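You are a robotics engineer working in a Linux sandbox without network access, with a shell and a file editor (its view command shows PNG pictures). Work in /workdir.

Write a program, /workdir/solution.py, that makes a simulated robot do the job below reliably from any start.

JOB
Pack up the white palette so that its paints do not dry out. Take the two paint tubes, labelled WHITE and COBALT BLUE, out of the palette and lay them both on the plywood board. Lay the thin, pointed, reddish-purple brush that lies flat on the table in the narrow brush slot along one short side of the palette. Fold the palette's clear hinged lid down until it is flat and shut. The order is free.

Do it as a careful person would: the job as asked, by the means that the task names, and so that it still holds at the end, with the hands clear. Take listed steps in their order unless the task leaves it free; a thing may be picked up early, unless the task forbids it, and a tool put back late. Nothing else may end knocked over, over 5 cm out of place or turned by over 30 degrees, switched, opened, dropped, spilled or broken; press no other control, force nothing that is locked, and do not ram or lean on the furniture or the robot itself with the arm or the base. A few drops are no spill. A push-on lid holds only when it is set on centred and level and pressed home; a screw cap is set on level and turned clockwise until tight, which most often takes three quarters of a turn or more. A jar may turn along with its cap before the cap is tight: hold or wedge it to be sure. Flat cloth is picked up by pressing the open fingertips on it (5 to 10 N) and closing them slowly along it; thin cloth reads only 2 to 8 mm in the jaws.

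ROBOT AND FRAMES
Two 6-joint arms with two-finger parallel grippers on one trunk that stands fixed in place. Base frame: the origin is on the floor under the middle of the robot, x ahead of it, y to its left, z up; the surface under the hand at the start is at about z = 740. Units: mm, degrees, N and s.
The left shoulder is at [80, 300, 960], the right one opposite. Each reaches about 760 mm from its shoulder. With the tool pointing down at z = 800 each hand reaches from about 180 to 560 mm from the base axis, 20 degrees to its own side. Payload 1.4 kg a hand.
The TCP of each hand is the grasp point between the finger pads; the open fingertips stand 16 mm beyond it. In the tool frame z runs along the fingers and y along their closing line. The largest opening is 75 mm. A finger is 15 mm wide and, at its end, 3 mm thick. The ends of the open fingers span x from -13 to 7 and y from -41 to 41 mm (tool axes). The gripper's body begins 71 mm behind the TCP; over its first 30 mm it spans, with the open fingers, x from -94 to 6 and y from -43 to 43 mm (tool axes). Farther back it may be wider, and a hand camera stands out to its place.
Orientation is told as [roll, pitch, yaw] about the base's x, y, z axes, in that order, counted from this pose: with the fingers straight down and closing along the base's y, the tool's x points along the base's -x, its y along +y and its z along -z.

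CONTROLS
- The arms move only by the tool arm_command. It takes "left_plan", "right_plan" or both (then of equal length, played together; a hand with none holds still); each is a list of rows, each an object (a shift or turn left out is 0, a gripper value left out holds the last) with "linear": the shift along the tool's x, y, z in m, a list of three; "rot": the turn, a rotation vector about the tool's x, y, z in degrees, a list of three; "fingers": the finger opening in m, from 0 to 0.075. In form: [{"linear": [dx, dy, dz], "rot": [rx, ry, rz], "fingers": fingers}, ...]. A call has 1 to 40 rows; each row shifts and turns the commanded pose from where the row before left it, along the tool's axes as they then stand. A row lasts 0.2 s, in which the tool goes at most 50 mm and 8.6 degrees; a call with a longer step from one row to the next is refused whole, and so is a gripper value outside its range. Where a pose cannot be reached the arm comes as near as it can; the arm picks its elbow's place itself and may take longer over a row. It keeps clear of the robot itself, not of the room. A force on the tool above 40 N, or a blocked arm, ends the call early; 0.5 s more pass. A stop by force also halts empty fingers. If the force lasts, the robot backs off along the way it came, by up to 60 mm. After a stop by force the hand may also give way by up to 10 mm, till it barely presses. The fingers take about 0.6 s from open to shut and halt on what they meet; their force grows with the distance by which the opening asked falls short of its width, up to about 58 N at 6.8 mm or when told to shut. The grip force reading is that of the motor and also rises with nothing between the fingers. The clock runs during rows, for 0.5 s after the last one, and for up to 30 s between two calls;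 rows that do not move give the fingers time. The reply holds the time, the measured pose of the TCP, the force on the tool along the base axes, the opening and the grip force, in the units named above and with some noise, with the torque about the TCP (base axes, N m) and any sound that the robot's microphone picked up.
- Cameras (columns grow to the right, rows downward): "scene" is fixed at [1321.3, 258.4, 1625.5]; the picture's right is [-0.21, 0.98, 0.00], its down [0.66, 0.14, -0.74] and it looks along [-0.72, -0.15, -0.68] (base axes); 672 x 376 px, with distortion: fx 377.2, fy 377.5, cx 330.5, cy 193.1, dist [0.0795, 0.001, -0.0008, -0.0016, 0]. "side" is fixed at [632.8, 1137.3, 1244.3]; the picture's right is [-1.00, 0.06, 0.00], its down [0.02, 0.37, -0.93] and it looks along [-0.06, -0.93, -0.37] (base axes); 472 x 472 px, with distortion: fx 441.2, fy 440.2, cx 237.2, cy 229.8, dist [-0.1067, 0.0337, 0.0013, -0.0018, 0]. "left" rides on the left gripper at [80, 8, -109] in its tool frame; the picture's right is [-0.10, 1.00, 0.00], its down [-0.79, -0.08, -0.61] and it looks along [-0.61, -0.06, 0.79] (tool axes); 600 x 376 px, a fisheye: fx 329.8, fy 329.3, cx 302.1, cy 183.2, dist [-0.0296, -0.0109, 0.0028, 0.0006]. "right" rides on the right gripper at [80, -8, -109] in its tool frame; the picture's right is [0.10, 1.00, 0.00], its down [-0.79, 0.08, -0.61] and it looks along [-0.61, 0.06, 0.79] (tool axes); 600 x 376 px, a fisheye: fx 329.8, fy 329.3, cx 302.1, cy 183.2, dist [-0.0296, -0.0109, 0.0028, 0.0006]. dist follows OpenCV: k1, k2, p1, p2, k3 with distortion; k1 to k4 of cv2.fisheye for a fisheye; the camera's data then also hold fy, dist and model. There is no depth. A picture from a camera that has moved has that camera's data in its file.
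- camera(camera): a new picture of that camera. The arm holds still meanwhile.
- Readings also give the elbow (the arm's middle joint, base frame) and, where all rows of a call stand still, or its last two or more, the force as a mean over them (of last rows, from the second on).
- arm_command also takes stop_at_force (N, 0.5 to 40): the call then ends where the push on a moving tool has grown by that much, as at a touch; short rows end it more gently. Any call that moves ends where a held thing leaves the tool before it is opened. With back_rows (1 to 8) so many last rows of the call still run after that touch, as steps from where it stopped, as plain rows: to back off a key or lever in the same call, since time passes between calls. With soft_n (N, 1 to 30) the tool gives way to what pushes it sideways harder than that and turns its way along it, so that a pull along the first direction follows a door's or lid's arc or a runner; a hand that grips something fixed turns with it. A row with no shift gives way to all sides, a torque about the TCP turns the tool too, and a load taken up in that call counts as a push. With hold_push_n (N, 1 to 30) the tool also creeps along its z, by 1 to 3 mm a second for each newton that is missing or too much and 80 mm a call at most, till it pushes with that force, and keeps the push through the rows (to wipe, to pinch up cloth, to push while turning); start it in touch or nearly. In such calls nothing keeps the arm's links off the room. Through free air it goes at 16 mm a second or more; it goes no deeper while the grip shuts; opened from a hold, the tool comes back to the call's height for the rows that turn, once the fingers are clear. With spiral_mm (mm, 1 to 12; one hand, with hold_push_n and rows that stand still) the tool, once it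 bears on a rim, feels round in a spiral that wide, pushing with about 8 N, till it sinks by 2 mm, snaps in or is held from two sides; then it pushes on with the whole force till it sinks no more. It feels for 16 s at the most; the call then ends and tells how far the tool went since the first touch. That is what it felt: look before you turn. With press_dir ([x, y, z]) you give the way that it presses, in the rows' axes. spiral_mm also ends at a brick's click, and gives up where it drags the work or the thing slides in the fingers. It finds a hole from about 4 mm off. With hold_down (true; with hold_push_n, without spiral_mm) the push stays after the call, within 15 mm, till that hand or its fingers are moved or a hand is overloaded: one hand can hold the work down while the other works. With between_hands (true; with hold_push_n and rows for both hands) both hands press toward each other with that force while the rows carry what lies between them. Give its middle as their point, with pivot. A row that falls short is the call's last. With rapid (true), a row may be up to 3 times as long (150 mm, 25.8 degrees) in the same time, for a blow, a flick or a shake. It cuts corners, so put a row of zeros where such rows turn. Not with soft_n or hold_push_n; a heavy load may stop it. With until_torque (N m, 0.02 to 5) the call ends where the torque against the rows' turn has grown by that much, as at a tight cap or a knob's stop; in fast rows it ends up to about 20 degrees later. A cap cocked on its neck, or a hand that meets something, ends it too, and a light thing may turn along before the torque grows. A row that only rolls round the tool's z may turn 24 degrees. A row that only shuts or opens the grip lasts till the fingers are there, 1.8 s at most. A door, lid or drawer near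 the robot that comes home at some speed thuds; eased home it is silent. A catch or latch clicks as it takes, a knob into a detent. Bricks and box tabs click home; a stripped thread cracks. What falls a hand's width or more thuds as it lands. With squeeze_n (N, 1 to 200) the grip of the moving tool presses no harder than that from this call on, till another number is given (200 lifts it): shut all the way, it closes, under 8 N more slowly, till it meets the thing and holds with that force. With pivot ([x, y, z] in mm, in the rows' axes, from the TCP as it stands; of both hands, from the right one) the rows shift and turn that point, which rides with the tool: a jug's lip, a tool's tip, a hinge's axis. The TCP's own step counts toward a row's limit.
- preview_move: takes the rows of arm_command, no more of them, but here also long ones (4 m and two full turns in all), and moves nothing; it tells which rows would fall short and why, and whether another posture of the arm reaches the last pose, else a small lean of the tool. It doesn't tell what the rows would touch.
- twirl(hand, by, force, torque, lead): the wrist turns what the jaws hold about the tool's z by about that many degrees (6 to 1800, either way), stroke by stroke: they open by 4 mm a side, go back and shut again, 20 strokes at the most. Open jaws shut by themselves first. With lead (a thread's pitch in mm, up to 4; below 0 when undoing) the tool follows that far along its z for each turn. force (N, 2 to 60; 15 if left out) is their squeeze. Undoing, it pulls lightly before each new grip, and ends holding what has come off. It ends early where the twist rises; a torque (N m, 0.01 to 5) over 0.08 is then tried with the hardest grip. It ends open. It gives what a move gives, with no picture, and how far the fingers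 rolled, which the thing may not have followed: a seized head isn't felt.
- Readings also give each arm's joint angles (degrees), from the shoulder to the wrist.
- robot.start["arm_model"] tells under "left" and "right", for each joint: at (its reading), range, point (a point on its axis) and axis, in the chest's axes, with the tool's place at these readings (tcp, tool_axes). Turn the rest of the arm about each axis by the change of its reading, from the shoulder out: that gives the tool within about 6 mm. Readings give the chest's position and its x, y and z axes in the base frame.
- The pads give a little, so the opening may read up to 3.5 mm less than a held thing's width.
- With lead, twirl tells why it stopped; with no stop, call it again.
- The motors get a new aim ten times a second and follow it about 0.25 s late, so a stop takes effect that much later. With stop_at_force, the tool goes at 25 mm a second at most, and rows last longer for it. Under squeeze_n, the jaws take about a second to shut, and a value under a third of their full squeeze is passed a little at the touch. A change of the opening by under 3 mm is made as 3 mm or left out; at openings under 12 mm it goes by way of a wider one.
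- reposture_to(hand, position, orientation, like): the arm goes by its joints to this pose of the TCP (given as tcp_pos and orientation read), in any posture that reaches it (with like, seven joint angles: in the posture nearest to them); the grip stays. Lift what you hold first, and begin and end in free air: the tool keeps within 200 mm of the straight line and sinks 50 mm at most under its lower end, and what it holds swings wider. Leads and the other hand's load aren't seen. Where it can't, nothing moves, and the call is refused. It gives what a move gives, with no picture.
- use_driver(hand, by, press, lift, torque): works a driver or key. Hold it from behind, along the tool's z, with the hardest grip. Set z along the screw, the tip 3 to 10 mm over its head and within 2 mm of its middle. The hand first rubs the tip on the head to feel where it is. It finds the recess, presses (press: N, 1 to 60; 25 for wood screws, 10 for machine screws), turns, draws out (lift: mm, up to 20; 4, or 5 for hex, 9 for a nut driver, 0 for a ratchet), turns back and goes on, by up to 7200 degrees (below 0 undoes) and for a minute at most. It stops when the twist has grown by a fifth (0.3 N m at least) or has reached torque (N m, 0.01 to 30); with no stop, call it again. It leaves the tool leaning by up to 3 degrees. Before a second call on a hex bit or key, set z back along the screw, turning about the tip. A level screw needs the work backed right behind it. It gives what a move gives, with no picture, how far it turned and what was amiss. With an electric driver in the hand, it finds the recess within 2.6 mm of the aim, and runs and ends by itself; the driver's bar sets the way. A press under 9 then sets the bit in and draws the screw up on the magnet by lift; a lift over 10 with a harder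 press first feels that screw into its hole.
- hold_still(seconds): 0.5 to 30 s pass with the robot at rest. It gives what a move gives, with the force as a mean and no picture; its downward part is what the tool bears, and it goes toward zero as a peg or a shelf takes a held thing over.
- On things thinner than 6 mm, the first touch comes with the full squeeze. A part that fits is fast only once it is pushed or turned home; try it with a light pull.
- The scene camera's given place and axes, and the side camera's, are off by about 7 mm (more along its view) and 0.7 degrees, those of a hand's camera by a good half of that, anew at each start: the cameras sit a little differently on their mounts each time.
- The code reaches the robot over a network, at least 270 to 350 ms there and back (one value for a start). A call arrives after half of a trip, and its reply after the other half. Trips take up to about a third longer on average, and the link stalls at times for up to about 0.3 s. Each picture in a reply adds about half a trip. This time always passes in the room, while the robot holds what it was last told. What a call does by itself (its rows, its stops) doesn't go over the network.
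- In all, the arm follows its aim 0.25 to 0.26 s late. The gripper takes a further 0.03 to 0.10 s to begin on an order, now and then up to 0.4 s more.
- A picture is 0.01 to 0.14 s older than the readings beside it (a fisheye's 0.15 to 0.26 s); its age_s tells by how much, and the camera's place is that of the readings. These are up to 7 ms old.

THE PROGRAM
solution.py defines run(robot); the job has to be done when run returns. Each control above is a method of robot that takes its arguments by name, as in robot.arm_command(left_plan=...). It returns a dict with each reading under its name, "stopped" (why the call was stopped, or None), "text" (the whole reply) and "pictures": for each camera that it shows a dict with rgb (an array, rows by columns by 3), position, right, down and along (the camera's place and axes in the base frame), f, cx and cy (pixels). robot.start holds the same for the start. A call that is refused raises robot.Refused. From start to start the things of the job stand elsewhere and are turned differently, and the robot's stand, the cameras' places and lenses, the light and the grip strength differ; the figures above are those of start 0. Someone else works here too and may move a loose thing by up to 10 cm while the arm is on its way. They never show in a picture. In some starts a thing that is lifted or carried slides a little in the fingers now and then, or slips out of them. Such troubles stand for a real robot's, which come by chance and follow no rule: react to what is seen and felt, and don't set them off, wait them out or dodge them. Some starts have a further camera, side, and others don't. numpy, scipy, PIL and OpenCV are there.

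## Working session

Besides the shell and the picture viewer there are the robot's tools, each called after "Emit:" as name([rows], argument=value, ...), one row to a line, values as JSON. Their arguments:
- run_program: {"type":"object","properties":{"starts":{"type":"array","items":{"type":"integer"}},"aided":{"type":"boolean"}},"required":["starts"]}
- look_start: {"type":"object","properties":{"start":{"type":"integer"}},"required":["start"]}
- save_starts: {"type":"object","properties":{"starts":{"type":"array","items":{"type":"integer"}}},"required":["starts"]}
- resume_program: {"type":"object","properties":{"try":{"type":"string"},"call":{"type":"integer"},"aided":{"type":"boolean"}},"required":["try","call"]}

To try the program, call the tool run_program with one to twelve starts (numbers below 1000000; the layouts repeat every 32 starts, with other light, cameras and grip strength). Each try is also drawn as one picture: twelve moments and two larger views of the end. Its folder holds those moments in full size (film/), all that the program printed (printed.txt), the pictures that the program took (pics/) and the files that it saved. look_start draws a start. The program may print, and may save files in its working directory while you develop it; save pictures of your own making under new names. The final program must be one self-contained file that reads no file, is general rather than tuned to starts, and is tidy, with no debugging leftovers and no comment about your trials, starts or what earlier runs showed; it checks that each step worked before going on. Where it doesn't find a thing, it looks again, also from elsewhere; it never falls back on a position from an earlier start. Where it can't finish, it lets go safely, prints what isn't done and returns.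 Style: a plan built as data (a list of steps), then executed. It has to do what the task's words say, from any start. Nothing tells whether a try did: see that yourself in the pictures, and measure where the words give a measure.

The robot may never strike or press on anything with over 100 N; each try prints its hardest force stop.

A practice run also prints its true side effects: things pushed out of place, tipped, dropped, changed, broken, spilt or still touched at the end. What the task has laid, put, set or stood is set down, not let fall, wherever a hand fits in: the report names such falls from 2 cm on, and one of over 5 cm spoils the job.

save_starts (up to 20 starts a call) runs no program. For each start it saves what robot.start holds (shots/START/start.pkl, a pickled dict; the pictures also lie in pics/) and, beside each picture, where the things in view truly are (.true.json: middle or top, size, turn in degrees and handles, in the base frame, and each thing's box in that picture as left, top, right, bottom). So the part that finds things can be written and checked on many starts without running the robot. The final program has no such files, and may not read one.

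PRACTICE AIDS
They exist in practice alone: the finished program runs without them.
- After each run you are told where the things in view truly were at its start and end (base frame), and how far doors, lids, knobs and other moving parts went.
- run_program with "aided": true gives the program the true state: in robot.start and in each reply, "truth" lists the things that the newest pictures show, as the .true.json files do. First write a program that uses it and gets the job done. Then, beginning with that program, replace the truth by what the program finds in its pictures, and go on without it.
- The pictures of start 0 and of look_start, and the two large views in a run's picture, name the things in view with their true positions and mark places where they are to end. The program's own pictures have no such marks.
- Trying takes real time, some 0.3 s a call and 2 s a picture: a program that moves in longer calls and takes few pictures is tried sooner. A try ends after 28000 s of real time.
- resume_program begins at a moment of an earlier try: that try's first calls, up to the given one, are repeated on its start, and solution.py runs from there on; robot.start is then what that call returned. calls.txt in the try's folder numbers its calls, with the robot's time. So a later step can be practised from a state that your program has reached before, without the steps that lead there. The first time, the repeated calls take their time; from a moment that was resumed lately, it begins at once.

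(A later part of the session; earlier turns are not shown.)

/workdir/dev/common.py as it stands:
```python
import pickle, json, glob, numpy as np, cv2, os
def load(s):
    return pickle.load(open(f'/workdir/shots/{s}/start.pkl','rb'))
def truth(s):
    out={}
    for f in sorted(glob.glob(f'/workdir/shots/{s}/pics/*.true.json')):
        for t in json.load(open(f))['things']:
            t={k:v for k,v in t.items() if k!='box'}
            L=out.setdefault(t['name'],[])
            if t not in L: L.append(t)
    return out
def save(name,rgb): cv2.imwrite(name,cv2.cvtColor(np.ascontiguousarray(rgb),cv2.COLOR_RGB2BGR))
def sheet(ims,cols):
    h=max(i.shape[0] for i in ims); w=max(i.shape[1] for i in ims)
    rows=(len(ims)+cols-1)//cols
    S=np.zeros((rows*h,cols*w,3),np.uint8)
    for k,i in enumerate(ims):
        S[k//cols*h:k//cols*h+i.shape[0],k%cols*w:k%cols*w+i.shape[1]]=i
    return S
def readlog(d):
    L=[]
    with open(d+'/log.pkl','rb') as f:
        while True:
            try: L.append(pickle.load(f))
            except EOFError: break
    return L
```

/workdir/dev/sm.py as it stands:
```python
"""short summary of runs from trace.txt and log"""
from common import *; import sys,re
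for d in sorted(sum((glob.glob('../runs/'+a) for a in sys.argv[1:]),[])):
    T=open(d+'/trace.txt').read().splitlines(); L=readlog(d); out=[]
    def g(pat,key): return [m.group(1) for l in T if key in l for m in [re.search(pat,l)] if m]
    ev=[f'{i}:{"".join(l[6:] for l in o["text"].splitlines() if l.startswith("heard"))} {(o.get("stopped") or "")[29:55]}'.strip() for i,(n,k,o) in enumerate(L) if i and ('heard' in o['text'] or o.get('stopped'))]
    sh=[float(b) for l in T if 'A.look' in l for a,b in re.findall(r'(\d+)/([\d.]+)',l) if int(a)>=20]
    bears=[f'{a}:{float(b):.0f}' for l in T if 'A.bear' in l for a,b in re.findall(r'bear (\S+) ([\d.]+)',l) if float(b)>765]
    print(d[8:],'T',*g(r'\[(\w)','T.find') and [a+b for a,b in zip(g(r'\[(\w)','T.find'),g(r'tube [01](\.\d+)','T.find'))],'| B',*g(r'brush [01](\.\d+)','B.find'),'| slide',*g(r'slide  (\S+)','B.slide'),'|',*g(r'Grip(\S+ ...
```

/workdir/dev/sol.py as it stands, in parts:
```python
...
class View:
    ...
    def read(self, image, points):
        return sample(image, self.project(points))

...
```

```bash
cd /workdir/dev && sed -n 291,560p p5_job.py; python sm.py '013*'
```

```text
                sighting = other.find(around(frame, 60), 0)[0]
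                if sighting.score > 0.35:
                    return fit_brush([trace, replace(other.trace(sighting.frame), whole=sighting.score > 0.6)], frame, level=False)
        raise Setback("the brush shows from one side only")

    def brush_is_stowed(self):
        self.brush = self.locate_brush()
        ends = carry(inverse(self.slot) @ self.brush, grid((-BRUSH_HALF, BRUSH_HALF)))
        return bool((np.abs(ends) < [*(SLOT_HALF + 6), 16]).all())

    def stow_brush(self):
        arm = self.left

        def in_slot(grip):
            flip = 180 * (abs(wrapped(grip.heading - heading_of(self.brush[:3, 0]))) > 90)
            return self.slot @ flat_pose(0, 0, flip, BRUSH_RISE + 5)

        def suits(grip):
            goal = replace(grip, heading=heading_of(self.slot[:3, 0]), roll=0).on(in_slot(grip), BRUSH)
            return not fouls(self.palette, goal, 8) and arm.reaches(goal) and arm.reaches(shifted(goal, [0, 0, 40]))

        opening = 14 if outside(self.slot, SLOT_HALF, self.brush[:3, 3]) < 0 else BRUSH.opening
        grip = self.plan_grip(self.brush, BRUSH, opening, suits)
        arm.travel(backed_off(grip.on(self.brush, BRUSH), 75))
        arm.fingers(opening)
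        sighting = BrushFinder(arm.look()).refine(self.brush)
        if sighting.score < 0.5 or np.linalg.norm((sighting.frame - self.brush)[:3, 3]) > 15:
            raise Setback("the brush is no longer where it was seen")
        grip = replace(grip, heading=grip.heading + wrapped(heading_of(sighting.frame[:3, 0]) - heading_of(self.brush[:3, 0])))
        self.brush = sighting.frame
        self.grasp(self.brush, grip, BRUSH, touch=3 * (self.brush[2, 3] < TABLE + 12))
        ends = carry(self.brush, grid((-BRUSH_HALF, BRUSH_HALF)))
        beyond = outside(self.palette, PALETTE_HALF, ends)
        beside_palette = beyond.max() > 20 and self.brush[2, 3] < TABLE + 12
        if beside_palette and beyond.min() < 0:
            self.free_brush(unit((ends[beyond.argmax()] - ends[beyond.argmin()]) * [1, 1, 0]))
            return
        self.world.level_palette()
        held = self.load.held
        self.convey(in_slot(grip) @ inverse(held), beside_palette * 8 * unit((self.brush - self.palette)[:2, 3]))
        view = arm.look()
        self.confirm(view, "palette")
        slide = BrushFinder(view).slide(view.pose @ inverse(self.world.mount(arm.hand)) @ held)
        self.brush = in_slot(grip)
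        goal = self.brush @ inverse(shifted(held, held[:3, 0] * slide * (abs(slide) > 2.5)))
        arm.glide(shifted(goal, [0, 0, 30]))
        arm.settle(shifted(goal, [0, 0, 30]))
        arm.glide(goal, speed=25)
        arm.settle(goal, 1.5, tries=2)
        self.release(14)

    def free_brush(self, way):
        """Tilt a brush whose end is under the palette, so that the palette slides off it, and lay it aside."""
        arm, start = self.left, self.left.where()
        self.world.loosen("palette", 5, 2, 0.7)
        arm.glide(shifted(start, [0, 0, 34]), shifted(start, 35 * way + [0, 0, 34]), speed=25)
        arm.glide(shifted(start, 50 * way + [0, 0, 3]), speed=25)
        self.brush = shifted(self.brush, 50 * way)
        self.release(BRUSH.opening)

    # ---- the tubes

    def on_board(self, tube):
        return outside(self.board, BOARD_HALF, carry(tube, grid((-56, 60), (-15, 15)))).max() < 0

    def board_holds(self, count):
        """Whether that many tubes have been seen to lie wholly on the board."""
        for distance, aside in ((270, 0), (320, -30), (380, 30)):
            if self.unchecked_spot is None:
                break
            view = self.look_at((self.board @ self.unchecked_spot)[:3, 3], distance, aside=aside)
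            if view is None:
                continue
            finder = TubeFinder(view)
            expected = finder.refine(self.board @ self.unchecked_spot, BOARD_HEIGHT)
            found = [item for item in finder.find(around(self.board, 230), BOARD_HEIGHT) if item.score > 0.75]
            for item in found + [expected] * int(expected.score > 0.55):
                spot = inverse(self.board) @ item.frame
                new = all(outside(other, (70, 20), spot[:3, 3]) > 0 for other in self.laid_tubes.values())
                if new and item.name not in self.laid_tubes and self.on_board(item.frame):
                    self.laid_tubes[item.name], self.unchecked_spot = spot, None
        self.unchecked_spot = None
        return len(self.laid_tubes) >= count

    def doubt_about(self, tube):
        """The palette's walls look much like a tube, so more is asked of a sighting that is near them."""
        points = carry(inverse(self.palette) @ tube, grid((-50, 0, 55), (-8, 8)))
        beyond = outside(np.eye(4), PALETTE_HALF, points)
        among_paints = beyond.max() < -3 and points[:, 0].min() > DIVIDER_X[1]
        return 0.0 if among_paints or beyond.min() > 25 else 0.1

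    def locate_loose_tube(self, everywhere=True):
        """A tube that is not on the board, and the height of what it lies on; None if none is seen.

        A sighting counts if it is clear, or if it is fair and a view from elsewhere agrees with it.
        """
        lookouts = [(0, 0, 290, 15), (0, 0, 290, -10), (0.5, 0, 340, 0), (0, 0, 340, 35),
                    (0.5, -120, 340, 0), (0.5, 100, 340, 0), (1, 0, 380, 0)]
        fair = []
        for toward_board, ahead, distance, aside in lookouts if everywhere else lookouts[:2]:
            point = self.palette[:3, 3] + toward_board * (self.board - self.palette)[:3, 3] + [ahead, 0, 0]
            view = self.look_at(point, distance, aside=aside)
            if view is None:
                continue
            if not toward_board:
                self.confirm(view, "palette")
            floor = 0 if toward_board else PALETTE_FLOOR + self.palette[2, 3] - TABLE
            found = [item for item in TubeFinder(view).find(around(pose(np.eye(3), point), 200), floor)
                     if item.score > 0.72 + self.doubt_about(item.frame) and not self.on_board(item.frame)]
            sure = [item for item in found if item.score > 0.85 + self.doubt_about(item.frame)
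                    or any(np.abs((item.frame - other.frame)[:2] @ [50, 0, 0, 1]).max() < 5 for other in fair)]
            if sure:
                return max(sure, key=lambda item: item.frame[1, 3] + 300 * item.score).frame, floor
            fair += found
        return None

    def palette_is_free_of_tubes(self):
        return self.board_holds(2) or self.locate_loose_tube(everywhere=False) is None

    def spot_on_board(self, tube, tool):
        """Where the tube is to lie, in the board's frame, when it is held by a hand at `tool`."""
        level = rod_pose(*tube[:3, 3], heading_of(tube[:3, 0]))
        heading = heading_of(np.cross(tool[:3, 1], [0, 0, 1]))
        others = [self.board @ other for other in self.laid_tubes.values()]
        best = self.board[:3, 3] + [-30, -10 if others else 60, 0]
        points = carry(self.board, grid(range(-75, 76, 15), range(-135, 136, 15), (BOARD_HEIGHT + TUBE_RISE,)))
        for point in sorted(points, key=lambda point: np.linalg.norm(point - best)):
            spot = rod_pose(*point, heading_of(tube[:3, 0]) + self.left.bearing(point) - heading)
            goal = spot @ inverse(level) @ tool
            roomy = all(outside(other, (75, 68), carry(spot, grid((-56, 0, 60)))).min() > 0 for other in others)
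            if roomy and all(self.left.reaches(shifted(goal, [0, 0, lift]), 38) for lift in (0, 50)):
                return inverse(self.board) @ spot, inverse(self.board) @ goal
        raise Setback("there is no free place on the board within reach")

    def move_tube(self):
        arm = self.left
        found = self.locate_loose_tube()
        if found is None:
            raise Setback("no tube is to be seen off the board")
        tube, floor = found
        grip = self.plan_grip(tube, TUBE, TUBE.opening)
        arm.travel(backed_off(grip.on(tube, TUBE), 85))
        sighting = TubeFinder(arm.look()).refine(tube, floor)
        change = carry(inverse(tube) @ sighting.frame, [grip.hold, 0, 0])[1]
        if sighting.score < 0.55 or abs(change) > 8:
            raise Setback("the tube is no longer where it was seen")
        if sighting.score > 0.85:
            tube = shifted(tube, tube[:3, 1] * change)
        arm.fingers(TUBE.opening)
        self.grasp(tube, grip, TUBE, touch=0)
        self.unchecked_spot, goal = self.spot_on_board(arm.where() @ self.load.held, arm.where())
        self.convey(self.board @ goal)
        self.confirm(arm.look(), "board")
        goal = self.board @ goal
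        arm.glide(at_height(goal, arm.where()[2, 3]), goal, speed=40)
        arm.settle(goal, 2, tries=2)
        arm.bear(2.5)
        self.release(TUBE.opening + 6)

    # ---- the lid

    def pusher(self, angle, over, reach=200):
        """The right hand with its shut fingertips `over` the top of the lid at that angle."""
        point = carry(lid_frame(self.palette, angle), [np.interp(angle, [0, 60], [-70, -100]), reach, LID_TOP + over])
        heading = heading_of(self.palette[:3, 0]) + np.interp(angle, [0, 70], [30, 0])
        return tool_pose(point, heading, np.interp(angle, [0, 70], [22, 16]), max(0, angle - 85), FINGERTIPS)

    def prop(self, angle, reach=208):
        """The left hand with its shut fingers under the lid's free edge at that angle."""
        point = carry(lid_frame(self.palette, angle), [-10, reach, np.interp(angle, [0, 60], [2, 24])])
        return tool_pose(point, heading_of(self.palette[:3, 0]) + 15, 0, -62, (-3, 0, 16))

    def lower_lid(self):
        """The right hand tips the lid over onto the left fingers, and both bring it down together."""
        left, right = self.left, self.right
        left.fingers(0)
        self.sounds.clear()
        right.travel(self.lookout, clear=TABLE + 280)
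        if right.gap < 70:
            right.fingers(75)
        self.confirm(right.look(), "palette")
        right.travel(shifted(self.pusher(LID_OPEN, 50), [-30, 0, 105]), clear=TABLE + 280)
        self.confirm(right.look(), "palette")
        right.fingers(0)
        left.travel(self.prop(56))
        right.glide(shifted(self.pusher(LID_OPEN, 55), [0, 0, 70]), self.pusher(LID_OPEN, 50), speed=90)
        right.glide(*[self.pusher(angle, 8) for angle in (LID_OPEN, 100, 90, 80, 70, 60)], speed=50)
        for angle in (46, 34, 22, 14):
            left.glide(self.prop(angle), speed=45)
            right.glide(self.pusher(angle + 2, 8))
        left.glide(self.prop(8), self.prop(6.5, 222), self.prop(4.5, 245), self.prop(6, 265), speed=25)
        left.glide(shifted(self.prop(6, 320), [0, 0, 90]), speed=90)
        right.glide(self.pusher(0, 50, 205), self.pusher(0, 25, 208))
        self.touch_lid()
        self.lid_down = True

    def touch_lid(self):
        """Rest the right fingertips on the lowered lid's free edge; returns their height."""
        self.right.glide(self.pusher(0, 9, 208), speed=30)
        heights = [self.right.bear(force) for force in (4, 7, 7)]
        if heights[-1] < TABLE + RIM_HEIGHT + 2:
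            self.lost.add("palette")
            raise Setback("the lid is not under the fingers")
        return heights[0]

    def latch_lid(self):
        """Press on the lid's free edge, harder each time; it is latched if it clicks or stays down."""
        def clicked():
            return any("click" in sound for sound in self.sounds)

        arm, resting = self.right, self.touch_lid()
        for force in range(10, 36, 3):
            if not clicked():
                arm.bear(force)
        self.lid_latched = arm.bear(3) < resting - 5.5 or clicked()
        arm.glide(backed_off(arm.where(), 80))


@dataclass(frozen=True)
class Step:
    """`act` is tried until `check` finds the goal met, provided that the goals in `needs` are met."""
    goal: str
    check: object
    act: object
    needs: tuple = ()
    tries: int = 3


FOUND, CALIBRATED, PARKED = "palette and board found", "left hand calibrated", "right hand clear of the lid"
EMPTIED, STOWED, FOLDED = "no tube left in the palette", "brush in its slot", "lid folded down"

PLAN = [
    Step(FOUND, lambda job: job.located, Job.locate_landmarks),
    Step(CALIBRATED, lambda job: job.calibrated, Job.calibrate, needs=(FOUND,)),
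    Step(PARKED, lambda job: job.right_parked, Job.park_right, needs=(CALIBRATED,)),
    Step("one tube on the board", lambda job: job.board_holds(1), Job.move_tube, needs=(PARKED,), tries=5),
    Step("both tubes on the board", lambda job: job.board_holds(2), Job.move_tube, needs=(PARKED,), tries=4),
    Step(EMPTIED, Job.palette_is_free_of_tubes, Job.move_tube, needs=(PARKED,)),
    Step(STOWED, Job.brush_is_stowed, Job.stow_brush, needs=(PARKED,), tries=7),
    Step(FOLDED, lambda job: job.lid_down, Job.lower_lid, needs=(EMPTIED, STOWED)),
    Step("lid latched", lambda job: job.lid_latched, Job.latch_lid, needs=(FOLDED,)),
    Step("hands clear", Job.hands_are_clear, Job.clear_hands),
]


def achieve(job, step):
    for attempt in range(step.tries + 1):
        try:
            if step.check(job):
                return True
            if attempt < step.tries:
                step.act(job)
        except Setback as trouble:
            print(f"{step.goal}: {trouble}")
            with suppress(Setback):
                job.recover()
    return False


def run(robot):
    job, done = Job(robot), set()
    for step in PLAN:
        if done.issuperset(step.needs) and achieve(job, step):
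            done.add(step.goal)
    missing = [step.goal for step in PLAN if step.goal not in done]
    print("Not done: " + "; ".join(missing) if missing else "Done.")
013_start302 T b.00 b.95 w.99 b.98 | B .93 .96 .88 .83 | slide 1.0 | (14,-16,30,0) (14,-21,38,0) (0,1,18,0) | fit 0.59 | tips T | 4:793 7:792 7:791 4:793 7:792 7:792 10:790 13:784 3:786 | ['110: click']
013_start303 T b.00 b.99 w.00 w.96 | B .95 .92 .82 .84 | slide 0.0 | (14,-17,26,0) (14,-21,30,0) (0,-5,14,0) | fit 0.36 | tips T | 4:795 7:793 7:793 4:795 7:794 7:793 10:791 13:785 3:787 | ['106: click']
013_start305 T b.00 b.99 w.00 w.97 | B .93 .76 .77 .83 | slide 4.0 | (14,-16,18,0) (14,-21,22,0) (0,2,14,0) | fit 0.54 | tips T | 4:794 7:793 7:792 4:794 7:793 7:793 10:791 13:790 16:785 3:786 | ['114: click']
013_start306 T b.99 b.98 w.99 w.97 | B .66 .77 .89 .77 .76 | slide 4.0 | (14,-27,26,0) (24,-21,30,0) (0,40,22,-12) (0,40,26,-12) | fit 0.48 | tips T | 4:796 7:795 7:795 4:796 7:795 7:795 10:794 13:793 16:791 19:785 3:788 | ['127: click']
013_start311 T w.00 b.11 w.04 b.09 w.00 w.94 w.78 w.79 b.00 w.85 | B .93 .72 .77 .83 | slide 1.0 | (14,-16,14,0) (14,-21,14,0) (14,-16,14,0) (0,-26,14,0) | fit 0.53 | tips T | 4:796 7:795 7:795 4:795 7:795 7:795 10:793 13:788 3:789 | ['21: thud : the held thing left the', '140: click']
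013_start312 T b.00 b.99 w.99 w.97 | B .92 .95 .93 .90 .78 | slide 2.5 | (14,-16,30,0) (24,-21,34,0) (0,8,34,0) (0,6,26,0) | fit 0.37 | tips T | 4:796 7:795 7:795 4:795 7:794 7:794 10:793 13:786 3:788 | ['130: click']
013_start318 T b.00 b.86 w.00 w.94 | B .95 .60 .80 .90 | slide 0.5 | (14,-17,26,0) (24,-21,30,0) (0,-8,14,0) | fit 0.71 | tips T | 4:795 7:794 7:794 4:795 7:794 7:794 10:793 13:792 16:788 19:785 3:787 | ['116: click']
013_start319 T w.00 b.93 w.00 w.99 | B .91 .39 .94 .77 .84 | slide 1.0 | (14,-16,14,0) (14,-21,18,0) (0,-16,14,0) | fit 0.58 | tips T | 4:797 7:796 7:796 4:796 7:796 7:795 10:789 3:791 | ['111: click']
013_start322 T w.00 b.87 w.00 w.98 | B .91 .97 .81 .85 | slide 0.5 | (14,-16,14,0) (14,-21,14,0) (0,36,14,0) | fit 0.59 | tips T | 4:797 7:795 7:795 4:797 7:795 7:795 10:793 13:788 3:789 | ['117: click']
013_start324 T w.00 b.98 w.00 w.97 | B .90 .95 .88 .90 | slide 1.5 | (14,-12,26,0) (24,-20,30,0) (0,-19,26,0) | fit 0.7 | tips T | 4:797 7:796 7:796 4:797 7:795 7:795 10:794 13:792 16:786 3:789 | ['111: click']
013_start325 T b.00 b.96 w.99 w.97 | B .93 .95 .76 .84 | slide 2.0 | (14,-16,18,0) (14,-21,26,0) (0,6,14,0) | fit 0.39 | tips T | 4:796 7:795 7:795 4:795 7:795 7:795 10:794 13:793 16:786 3:788 | ['112: click']
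```

```bash
cd /workdir/dev && ls -d ../*/013* 2>/dev/null | head -20; ls ..; cat tl.py; cat dbg.py
```

```text
../runs/013_start302
../runs/013_start303
../runs/013_start305
../runs/013_start306
../runs/013_start311
../runs/013_start312
../runs/013_start318
../runs/013_start319
../runs/013_start322
../runs/013_start324
../runs/013_start325
dev
pics
runs
shots
solution.py
start0
"""timeline: truth changes, sounds and stops of a run; optional trace range"""
from common import *; import sys
d='../runs/'+sys.argv[1]; L=readlog(d); last={}; ev=[]
for i,(n,k,o) in enumerate(L):
    for t in o.get('truth') or []:
        nm=t['name']
        if nm not in ('palette','round brush','paint tube','palette lid','plywood drawing board'): continue
        v=np.array([t['now']]) if nm=='palette lid' else np.r_[t['centre'],t['yaw']]
        old=last.setdefault(nm,[])
        if not any(np.abs(v-w).max()<=2 for w in old[-(3 if nm=='paint tube' else 1):]):
            if i: ev.append((i,f'{i} TRUE {nm} {v.round(1).tolist()} tilt {t.get("tilt")}'))
            old.append(v)
    if n!='camera' and i:
        s=[l for l in o['text'].splitlines() if l.startswith('heard')]
        if s or o['stopped']: ev.append((i,f'{i} EVENT {s} {(o["stopped"] or "")[:70]}'))
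if len(sys.argv)>2:
    a,b=map(int,sys.argv[2:4])
    ev+=[(int(l.split()[0]),l.rstrip()[:150]) for l in open(d+'/trace.txt') if a<=int(l.split()[0])<=b]
print('\n'.join(e for _,e in sorted(ev,key=lambda e:e[0])))
import pickle, time as _t
class Rec:
    def __init__(s,robot):
        s.r=robot; s.start=robot.start; s.Refused=robot.Refused; s.f=open('log.pkl','wb'); pickle.dump(('start',{},robot.start),s.f); s.n=0
    def __getattr__(s,name):
        fn=getattr(s.r,name)
        def call(**k):
            out=fn(**k); s.n+=1; pickle.dump((name,k,out),s.f); s.f.flush(); return out
        return call
_run=run
def _fmt(x):
    if isinstance(x,np.ndarray) and x.shape==(4,4): return f'<{x[0,3]:.1f} {x[1,3]:.1f} {x[2,3]:.1f} h{heading_of(x[:3,0]):.1f} p{np.degrees(np.arcsin(x[2,0])):.1f}>'
    if isinstance(x,np.ndarray): return str(x.round(1).tolist())
    if isinstance(x,Sighting): return f'{x.name} {x.score:.2f} {_fmt(x.frame)}'
    if isinstance(x,View): return 'view '+' '.join(f'{a}/{b:.2f}' for a,b in x.seen.values())
    if isinstance(x,(list,tuple)): return '['+', '.join(_fmt(i) for i in x[:4])+']'
    if isinstance(x,Grip): return f'Grip({x.hold},{x.heading:.0f},{x.lean},{x.roll})'
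    return str(x)[:60]
def run(robot):
    robot=Rec(robot); out=open('trace.txt','w')
    def spy(cls,name):
        if not hasattr(cls,name): return
        fn=getattr(cls,name)
        def w(self,*a,**k):
            t=_t.process_time(); r=fn(self,*a,**k); t=_t.process_time()-t
            extra=f' gap {self.gap} push {self.push} tip {_fmt(carry(self.where(),FINGERTIPS))} {self.sounds}' if name in ('settle','bear','fingers') else ''
            if name=='look': extra=' '+_fmt(self.world.state[:8])
            if name=='learn_fingertips': extra=' '+_fmt(self.state[23:26])
            print(robot.n,cls.__name__[0]+'.'+name,_fmt(a[0]) if name in ('bear','fingers') else '',_fmt(r)+extra,f'({t:.1f}s)' if t>1 else '',file=out,flush=True); return r
        setattr(cls,name,w)
    for cls,names in ((Job,'plan_grip grasp locate_brush brush_is_stowed board_holds locate_loose_tube spot_on_board brush_in_hand lid_height'),(Arm,'settle bear fingers look'),(TubeFinder,'find'),(BrushFinder,'find slide'),(World,'learn_fingertips level_palette')):
        for n in names.split(): spy(cls,n)
    _run(robot)
```

```bash
cd /workdir/dev && python tl.py 013_start311 8 50; echo; python tl.py 013_start312 50 85; ls ../runs/013_start311; cat ../runs/013_start311/printed.txt
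```

```text
9 A.look  view 80/0.89 0/0.00 [442.0, -86.7, -0.4, 0.0, 478.9, 457.3, -1.8, -0.0]
9 T.find  [white tube 1.00 <430.6 -98.9 754.3 h158.5 p9.2>, blue tube 1.00 <435.2 -53.7 754.0 h164.0 p8.9>, white tube 0.77 <447.7 -104.8 754.4 h156.3
9 J.locate_loose_tube  [<435.2 -53.7 754.0 h164.0 p8.9>, 5.041876830098204]
9 J.plan_grip  Grip(14,-16,14,0)
11 A.look  view 65/0.89 3/0.00 [442.8, -86.2, -0.3, 0.0, 478.4, 457.4, -1.8, -0.0]
12 A.fingers 42 None gap 42.0 push 0.09 tip [407.0, -45.5, 827.7] []
13 A.settle  [0.8, -0.4, 0.2] gap 42.0 push 2.3 tip [415.1, -47.1, 775.7] []
17 A.settle  [0.1, 0.6, -0.9] gap 42.0 push -1.8 tip [419.1, -49.0, 749.0] []
18 A.fingers 0 None gap 28.2 push -0.43 tip [419.4, -48.9, 748.6] []
18 J.grasp  None
18 J.spot_on_board  [<-30.0 60.0 14.0 h-149.0 p-0.0>, <-42.7 52.4 26.0 h-149.0 p-14.1>]
19 TRUE paint tube [439.0, -47.0, 794.0, -107.0] tilt 81
20 TRUE paint tube [441.0, -48.0, 801.0, -107.0] tilt 82
20 A.settle  [-0.3, -0.5, -0.6] gap 28.2 push -1.7 tip [419.7, -48.4, 795.7] []
21 TRUE paint tube [438.0, -94.0, 753.0, -110.0] tilt 82
21 TRUE paint tube [468.0, 144.0, 748.0, -105.0] tilt 82
21 EVENT ['heard: thud'] stopped in row 16 (left hand): the held thing left the tool; the comma
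23 A.fingers 8.0 None gap 8.1 push 0.07 tip [423.7, 165.1, 785.9] ['heard: thud']
26 A.fingers 75 None gap 75.0 push -1.19 tip [423.1, 501.9, 880.5] ['heard: thud']
27 A.look  view 0/0.00 77/0.94 [442.8, -85.7, -0.2, 0.1, 478.2, 457.5, -1.8, -0.0]
27 T.find  [blue tube 0.11 <623.0 639.9 752.9 h65.9 p6.9>, blue tube 0.08 <642.6 666.8 754.9 h-153.6 p8.9>, blue tube 0.08 <606.5 652.5 753.3 h34.9 p7
29 A.look  view 20/0.95 75/0.97 [443.1, -85.2, -0.3, 0.1, 477.8, 457.7, -1.8, -0.0]
29 T.find  [white tube 0.04 <548.2 400.4 754.5 h2.4 p8.5>, white tube 0.04 <559.4 366.5 754.4 h-57.6 p8.4>, white tube 0.04 <578.4 397.6 754.6 h-4.4 p
31 A.look  view 0/0.00 77/0.92 [443.1, -85.2, -0.2, 0.1, 478.2, 457.6, -1.9, -0.0]
31 T.find  [blue tube 0.09 <628.8 651.6 753.6 h62.3 p7.6>, blue tube 0.07 <614.8 650.6 754.5 h38.8 p8.5>, blue tube 0.06 <654.9 683.3 754.3 h-132.4 p8
31 J.board_holds  False (1.5s)
33 A.look  view 79/0.96 0/0.00 [442.7, -86.0, -0.3, 0.0, 478.0, 457.5, -1.9, -0.0]
33 T.find  [white tube 1.00 <431.1 -97.9 754.9 h158.5 p9.9>, white tube 0.80 <448.8 -104.3 753.5 h157.9 p8.4>, white tube 0.77 <578.6 -195.2 753.3 h17
33 J.locate_loose_tube  [<431.1 -97.9 754.9 h158.5 p9.9>, 5.046401849906715]
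33 J.plan_grip  Grip(14,-21,14,0)
35 A.look  view 71/0.92 0/0.00 [442.2, -86.3, -0.4, 0.0, 478.0, 457.5, -2.0, -0.0]
36 A.fingers 42 None gap 42.0 push -0.55 tip [405.8, -85.9, 827.4] ['heard: thud']
37 A.settle  [0.1, -1.5, 2.0] gap 42.0 push 0.9 tip [411.9, -89.8, 775.2] ['heard: thud']
41 A.settle  [0.6, 0.0, -0.1] gap 42.0 push -1.1 tip [414.5, -92.6, 749.5] ['heard: thud']
42 A.fingers 0 None gap 27.9 push -0.49 tip [414.8, -91.9, 750.9] ['heard: thud']
42 J.grasp  None
42 J.spot_on_board  [<-30.0 60.0 14.0 h-148.7 p-0.0>, <-43.1 52.0 25.5 h-148.9 p-13.9>]
43 TRUE paint tube [435.0, -92.0, 792.0, -110.0] tilt 82
44 TRUE paint tube [436.0, -93.0, 799.0, -110.0] tilt 82
44 A.settle  [-0.4, -1.5, -2.5] gap 27.9 push -2.5 tip [415.2, -90.4, 797.1] ['heard: thud']
45 TRUE paint tube [451.0, 482.0, 781.0, -63.0] tilt 85
45 TRUE paint tube [468.0, 145.0, 748.0, -105.0] tilt 82
46 TRUE paint tube [452.0, 516.0, 781.0, -60.0] tilt 85
47 A.look  view 0/0.00 51/0.96 [442.2, -86.3, -0.4, 0.0, 477.3, 457.5, -1.9, -0.0]
48 TRUE paint tube [451.0, 516.0, 754.0, -60.0] tilt 82
49 A.settle  [-0.1, 0.1, -1.3] gap 27.6 push 3.6 tip [434.2, 509.9, 749.9] ['heard: thud']
50 A.bear 2.5 749.9653138559822 gap 27.6 push 2.8 tip [434.7, 508.7, 750.0] ['heard: thud']
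70 TRUE paint tube [467.0, 147.0, 792.0, -104.0] tilt 82
71 TRUE paint tube [471.0, 145.0, 797.0, -104.0] tilt 83
72 TRUE paint tube [465.0, 438.0, 783.0, -70.0] tilt 85
73 TRUE paint tube [453.0, 517.0, 754.0, -60.0] tilt 82
74 TRUE paint tube [464.0, 441.0, 754.0, -69.0] tilt 83
96 TRUE round brush [390.0, 92.0, 790.0, 154.0] tilt 1
97 TRUE round brush [311.0, -77.0, 788.0, 90.0] tilt 2
99 TRUE round brush [312.0, -78.0, 782.0, 90.0] tilt 2
102 TRUE round brush [311.0, -78.0, 752.0, 90.0] tilt 2
104 TRUE round brush [313.0, -78.0, 749.0, 90.0] tilt 1
119 TRUE palette lid [55.3] tilt None
120 TRUE palette lid [45.2] tilt None
122 TRUE palette lid [33.3] tilt None
124 TRUE palette lid [21.8] tilt None
126 TRUE palette lid [14.5] tilt None
128 TRUE palette lid [2.6] tilt None
140 TRUE palette lid [-0.0] tilt None
140 EVENT ['heard: click'] 

17 TRUE paint tube [487.0, -97.0, 788.0, -109.0] tilt 81
18 TRUE paint tube [488.0, -98.0, 795.0, -109.0] tilt 82
19 TRUE paint tube [488.0, -144.0, 753.0, -110.0] tilt 82
19 TRUE paint tube [489.0, -99.0, 798.0, -108.0] tilt 82
20 TRUE paint tube [409.0, 393.0, 783.0, -77.0] tilt 82
22 TRUE paint tube [416.0, 396.0, 754.0, -77.0] tilt 82
23 TRUE paint tube [488.0, -144.0, 753.0, -110.0] tilt 82
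42 TRUE paint tube [484.0, -139.0, 789.0, -111.0] tilt 81
43 TRUE paint tube [486.0, -143.0, 799.0, -111.0] tilt 82
43 TRUE paint tube [416.0, 396.0, 754.0, -77.0] tilt 82
44 TRUE paint tube [447.0, 315.0, 785.0, -88.0] tilt 82
46 TRUE paint tube [449.0, 315.0, 754.0, -88.0] tilt 82
47 TRUE paint tube [452.0, 316.0, 754.0, -88.0] tilt 82
47 TRUE paint tube [416.0, 396.0, 754.0, -77.0] tilt 82
50 A.fingers 48 None gap 48.0 push 1.12 tip [424.3, 317.5, 746.2] []
53 A.fingers 75 None gap 75.0 push 0.15 tip [419.2, 314.9, 881.5] []
54 A.look  view 29/0.97 68/0.94 [498.7, -132.1, -0.2, 0.3, 453.7, 330.6, 170.8, -0.0]
54 T.find  [white tube 0.97 <456.0 317.0 755.2 h-177.7 p9.2>, white tube 0.53 <447.3 356.9 752.6 h83.6 p6.6>, white tube 0.51 <392.0 386.6 761.0 h13.5
54 J.board_holds  True
54 J.board_holds  True
56 A.look  view 45/0.93 56/0.96 [498.8, -132.2, -0.2, 0.2, 454.0, 330.6, 170.8, -0.0]
56 B.find  [brush 0.92 <574.5 4.5 744.0 h-172.1 p-0.0>, brush 0.91 <574.8 4.5 744.0 h-172.1 p-0.0>, brush 0.91 <574.8 4.5 744.0 h-172.1 p0.0>, brush 0
58 A.look  view 61/0.97 4/1.00 [499.5, -131.5, -0.2, 0.2, 454.0, 330.9, 170.8, -0.0]
58 B.find  [brush 0.95 <573.5 4.9 744.0 h-172.3 p-0.0>, brush 0.95 <573.5 4.9 744.0 h-172.3 p0.0>, brush 0.95 <573.9 4.9 744.0 h-172.3 p0.0>, brush 0.
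58 J.locate_brush  <573.5 4.9 744.0 h-172.3 p-0.0>
58 J.plan_grip  Grip(0,8,34,0)
60 A.fingers 24 None gap 23.9 push 0.37 tip [546.8, 2.8, 809.4] []
61 A.look  view 35/0.74 32/0.97 [499.5, -131.9, -0.1, 0.2, 454.3, 330.6, 170.8, -0.0]
62 TRUE round brush [567.0, 62.0, 744.0, -174.0] tilt 1
66 A.settle  [2.1, 0.4, 0.0] gap 23.9 push -0.2 tip [564.0, 3.7, 759.6] []
67 A.settle  [0.2, -0.2, -2.3] gap 23.9 push 0.8 tip [571.8, 4.9, 742.8] []
68 A.bear 3 740.3238388483128 gap 23.9 push 1.89 tip [570.4, 5.1, 740.3] []
69 A.fingers 0 None gap 0.0 push 2.22 tip [569.6, 5.6, 740.6] []
70 A.fingers 8.0 None gap 8.1 push 2.7 tip [569.9, 5.2, 740.6] []
74 A.fingers 75 None gap 75.0 push -0.93 tip [509.2, 43.3, 861.6] []
75 A.look  view 56/0.93 14/0.86 [500.0, -131.4, -0.2, 0.1, 454.1, 330.8, 170.8, -0.0]
75 B.find  [brush 0.93 <571.9 62.0 744.0 h-173.8 p0.0>, brush 0.93 <571.7 61.9 744.0 h-173.8 p0.0>, brush 0.93 <571.8 62.0 744.0 h-173.8 p-0.0>, brush
75 J.locate_brush  <571.9 62.0 744.0 h-173.8 p0.0>
75 J.plan_grip  Grip(0,6,26,0)
77 A.fingers 24 None gap 24.2 push 0.06 tip [554.5, 60.7, 812.1] []
78 A.look  view 29/0.93 34/1.00 [499.9, -131.1, -0.2, 0.1, 454.2, 330.8, 170.8, -0.0]
83 A.settle  [1.8, -0.1, 1.3] gap 24.2 push -1.1 tip [562.5, 61.3, 758.7] []
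84 A.settle  [-0.2, 0.4, -1.7] gap 24.2 push 1.3 tip [569.1, 61.3, 742.2] []
85 A.bear 3 740.6495966104649 gap 24.2 push 1.96 tip [567.7, 60.9, 740.6] []
87 TRUE round brush [566.0, 69.0, 787.0, -174.0] tilt 2
88 TRUE round brush [367.0, -123.0, 788.0, 90.0] tilt 3
90 TRUE round brush [363.0, -123.0, 780.0, 90.0] tilt 3
92 TRUE round brush [363.0, -124.0, 751.0, 91.0] tilt 3
109 TRUE palette lid [54.3] tilt None
110 TRUE palette lid [44.3] tilt None
112 TRUE palette lid [32.9] tilt None
114 TRUE palette lid [21.7] tilt None
116 TRUE palette lid [14.1] tilt None
118 TRUE palette lid [2.6] tilt None
130 TRUE palette lid [-0.0] tilt None
130 EVENT ['heard: click'] 
calls.txt
film
film.png
log.pkl
pics
printed.txt
solution.py
trace.txt
one tube on the board: the left arm stopped: stopped in row 16 (left hand): the held thing left the tool; the commanded pose is now the measured one
Done.
```

```bash
cd /workdir/dev && ./mk.sh && python - <<'E'
import ast,re,collections
s=open('sol.py').read()
for f in ('p1_geo.py','p2_world.py','p3_find.py','p4_arm.py','p5_job.py'):
    for i,l in enumerate(open(f),1):
        if len(l.rstrip())>115: print(f,i,len(l.rstrip()))
t=ast.parse(s)
cnt=collections.Counter(re.findall(r'[A-Za-z_]\w*',s))
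defs=set()
for n in ast.walk(t):
    if isinstance(n,(ast.FunctionDef,ast.ClassDef)): defs.add(n.name)
    if isinstance(n,ast.Name) and isinstance(n.ctx,ast.Store): defs.add(n.id)
    if isinstance(n,ast.Attribute) and isinstance(n.ctx,ast.Store): defs.add(n.attr)
    if isinstance(n,ast.arg): defs.add(n.arg)
    if isinstance(n,ast.alias): defs.add(n.asname or n.name)
print('once:',[d for d in defs if cnt[d]<2])
for fn in ast.walk(t):
    if isinstance(fn,ast.FunctionDef):
        st={n.id for n in ast.walk(fn) if isinstance(n,ast.Name) and isinstance(n.ctx,ast.Store)}|{a.arg for a in fn.args.args}
        ld={n.id for n in ast.walk(fn) if isinstance(n,ast.Name) and isinstance(n.ctx,ast.Load)}
        if st-ld-{'_','self'}: print(fn.name,st-ld)
E
cat t22.py; cat ed.py
```

```text
p2_world.py 92 116
p3_find.py 4 120
p3_find.py 101 120
p3_find.py 102 117
p3_find.py 219 119
p4_arm.py 147 116
p5_job.py 28 127
p5_job.py 53 137
p5_job.py 263 120
p5_job.py 273 141
p5_job.py 274 116
p5_job.py 293 131
p5_job.py 310 116
p5_job.py 319 127
p5_job.py 454 118
once: ['push']
sweep {'score', '_'}
from rp import *; import time,sys
class R:
    class Refused(Exception): pass
    def __init__(s,st): s.start=st
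class Got(Exception): pass
def job_for(s):
    J=Job(R(load(s))); T=truth(s); p=T['palette'][0]; b=T['plywood drawing board'][0]
    J.world.state[:3]=*p['centre'][:2],p['yaw']-90; J.world.state[4:7]=*b['centre'][:2],b['yaw']; return J,T
if __name__=='__main__':
  rng=np.random.default_rng(1); bad=[]; n=0; tm=0
  for s in range(32):
    J,T=job_for(s); b=T['round brush'][0]
    def travel(g,**k): raise Got(g)
    J.left.travel=travel
    for k in range(6):
        a=rng.uniform(0,6.28); B=rod_pose(*(np.array(b['centre'])+rng.uniform(60,100)*np.array([np.cos(a),np.sin(a),0])),b['yaw']+rng.normal()*15)
        pts=carry(B,grid(np.linspace(-95,95,9))); rel=carry(inverse(J.palette),pts)
        if outside(J.palette,PALETTE_HALF,pts).min()<5 or rel[4,0]<-170 or ((rel[:,0]>232)&(rel[:,1]<130)).any(): continue
        J.brush=B; n+=1; t=time.time()
        try: J.stow_brush()
        except Got as g: pass
        except Setback: bad.append((s,B[:2,3].round().tolist(),round(heading_of(B[:3,0])),outside(J.palette,PALETTE_HALF,pts)[4].round()))
        tm=max(tm,time.time()-t)
  print('brush',n,bad,round(tm,1))
  for s in (0,4,14,6,2):
    J,T=job_for(s); print('palette',J.palette[:2,3])
    for y in (-75,-60,-45,-30,-15,0,60,75,82):
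        row=''
        for x in (-50,-25,0,25,50,75,90):
            tube=J.palette@rod_pose(x,y,13,162 if abs(y)<70 else 175,8)
            try: g=J.plan_grip(tube,TUBE,TUBE.opening); row+=f'{g.lean:3d}'
            except Setback: row+='  .'
        print(f'{y:4d}',row)
def sub(f,a,b):
    s=open(f).read(); assert s.count(a)==1,(f,a,s.count(a)); open(f,'w').write(s.replace(a,b))
def span(f,a,z,b):
    """replace from the start of a up to (not including) z"""
    s=open(f).read(); assert s.count(a)==1,(f,a,s.count(a)); i=s.index(a); j=s.index(z,i+1) if z else len(s); open(f,'w').write(s[:i]+b+s[j:])
```

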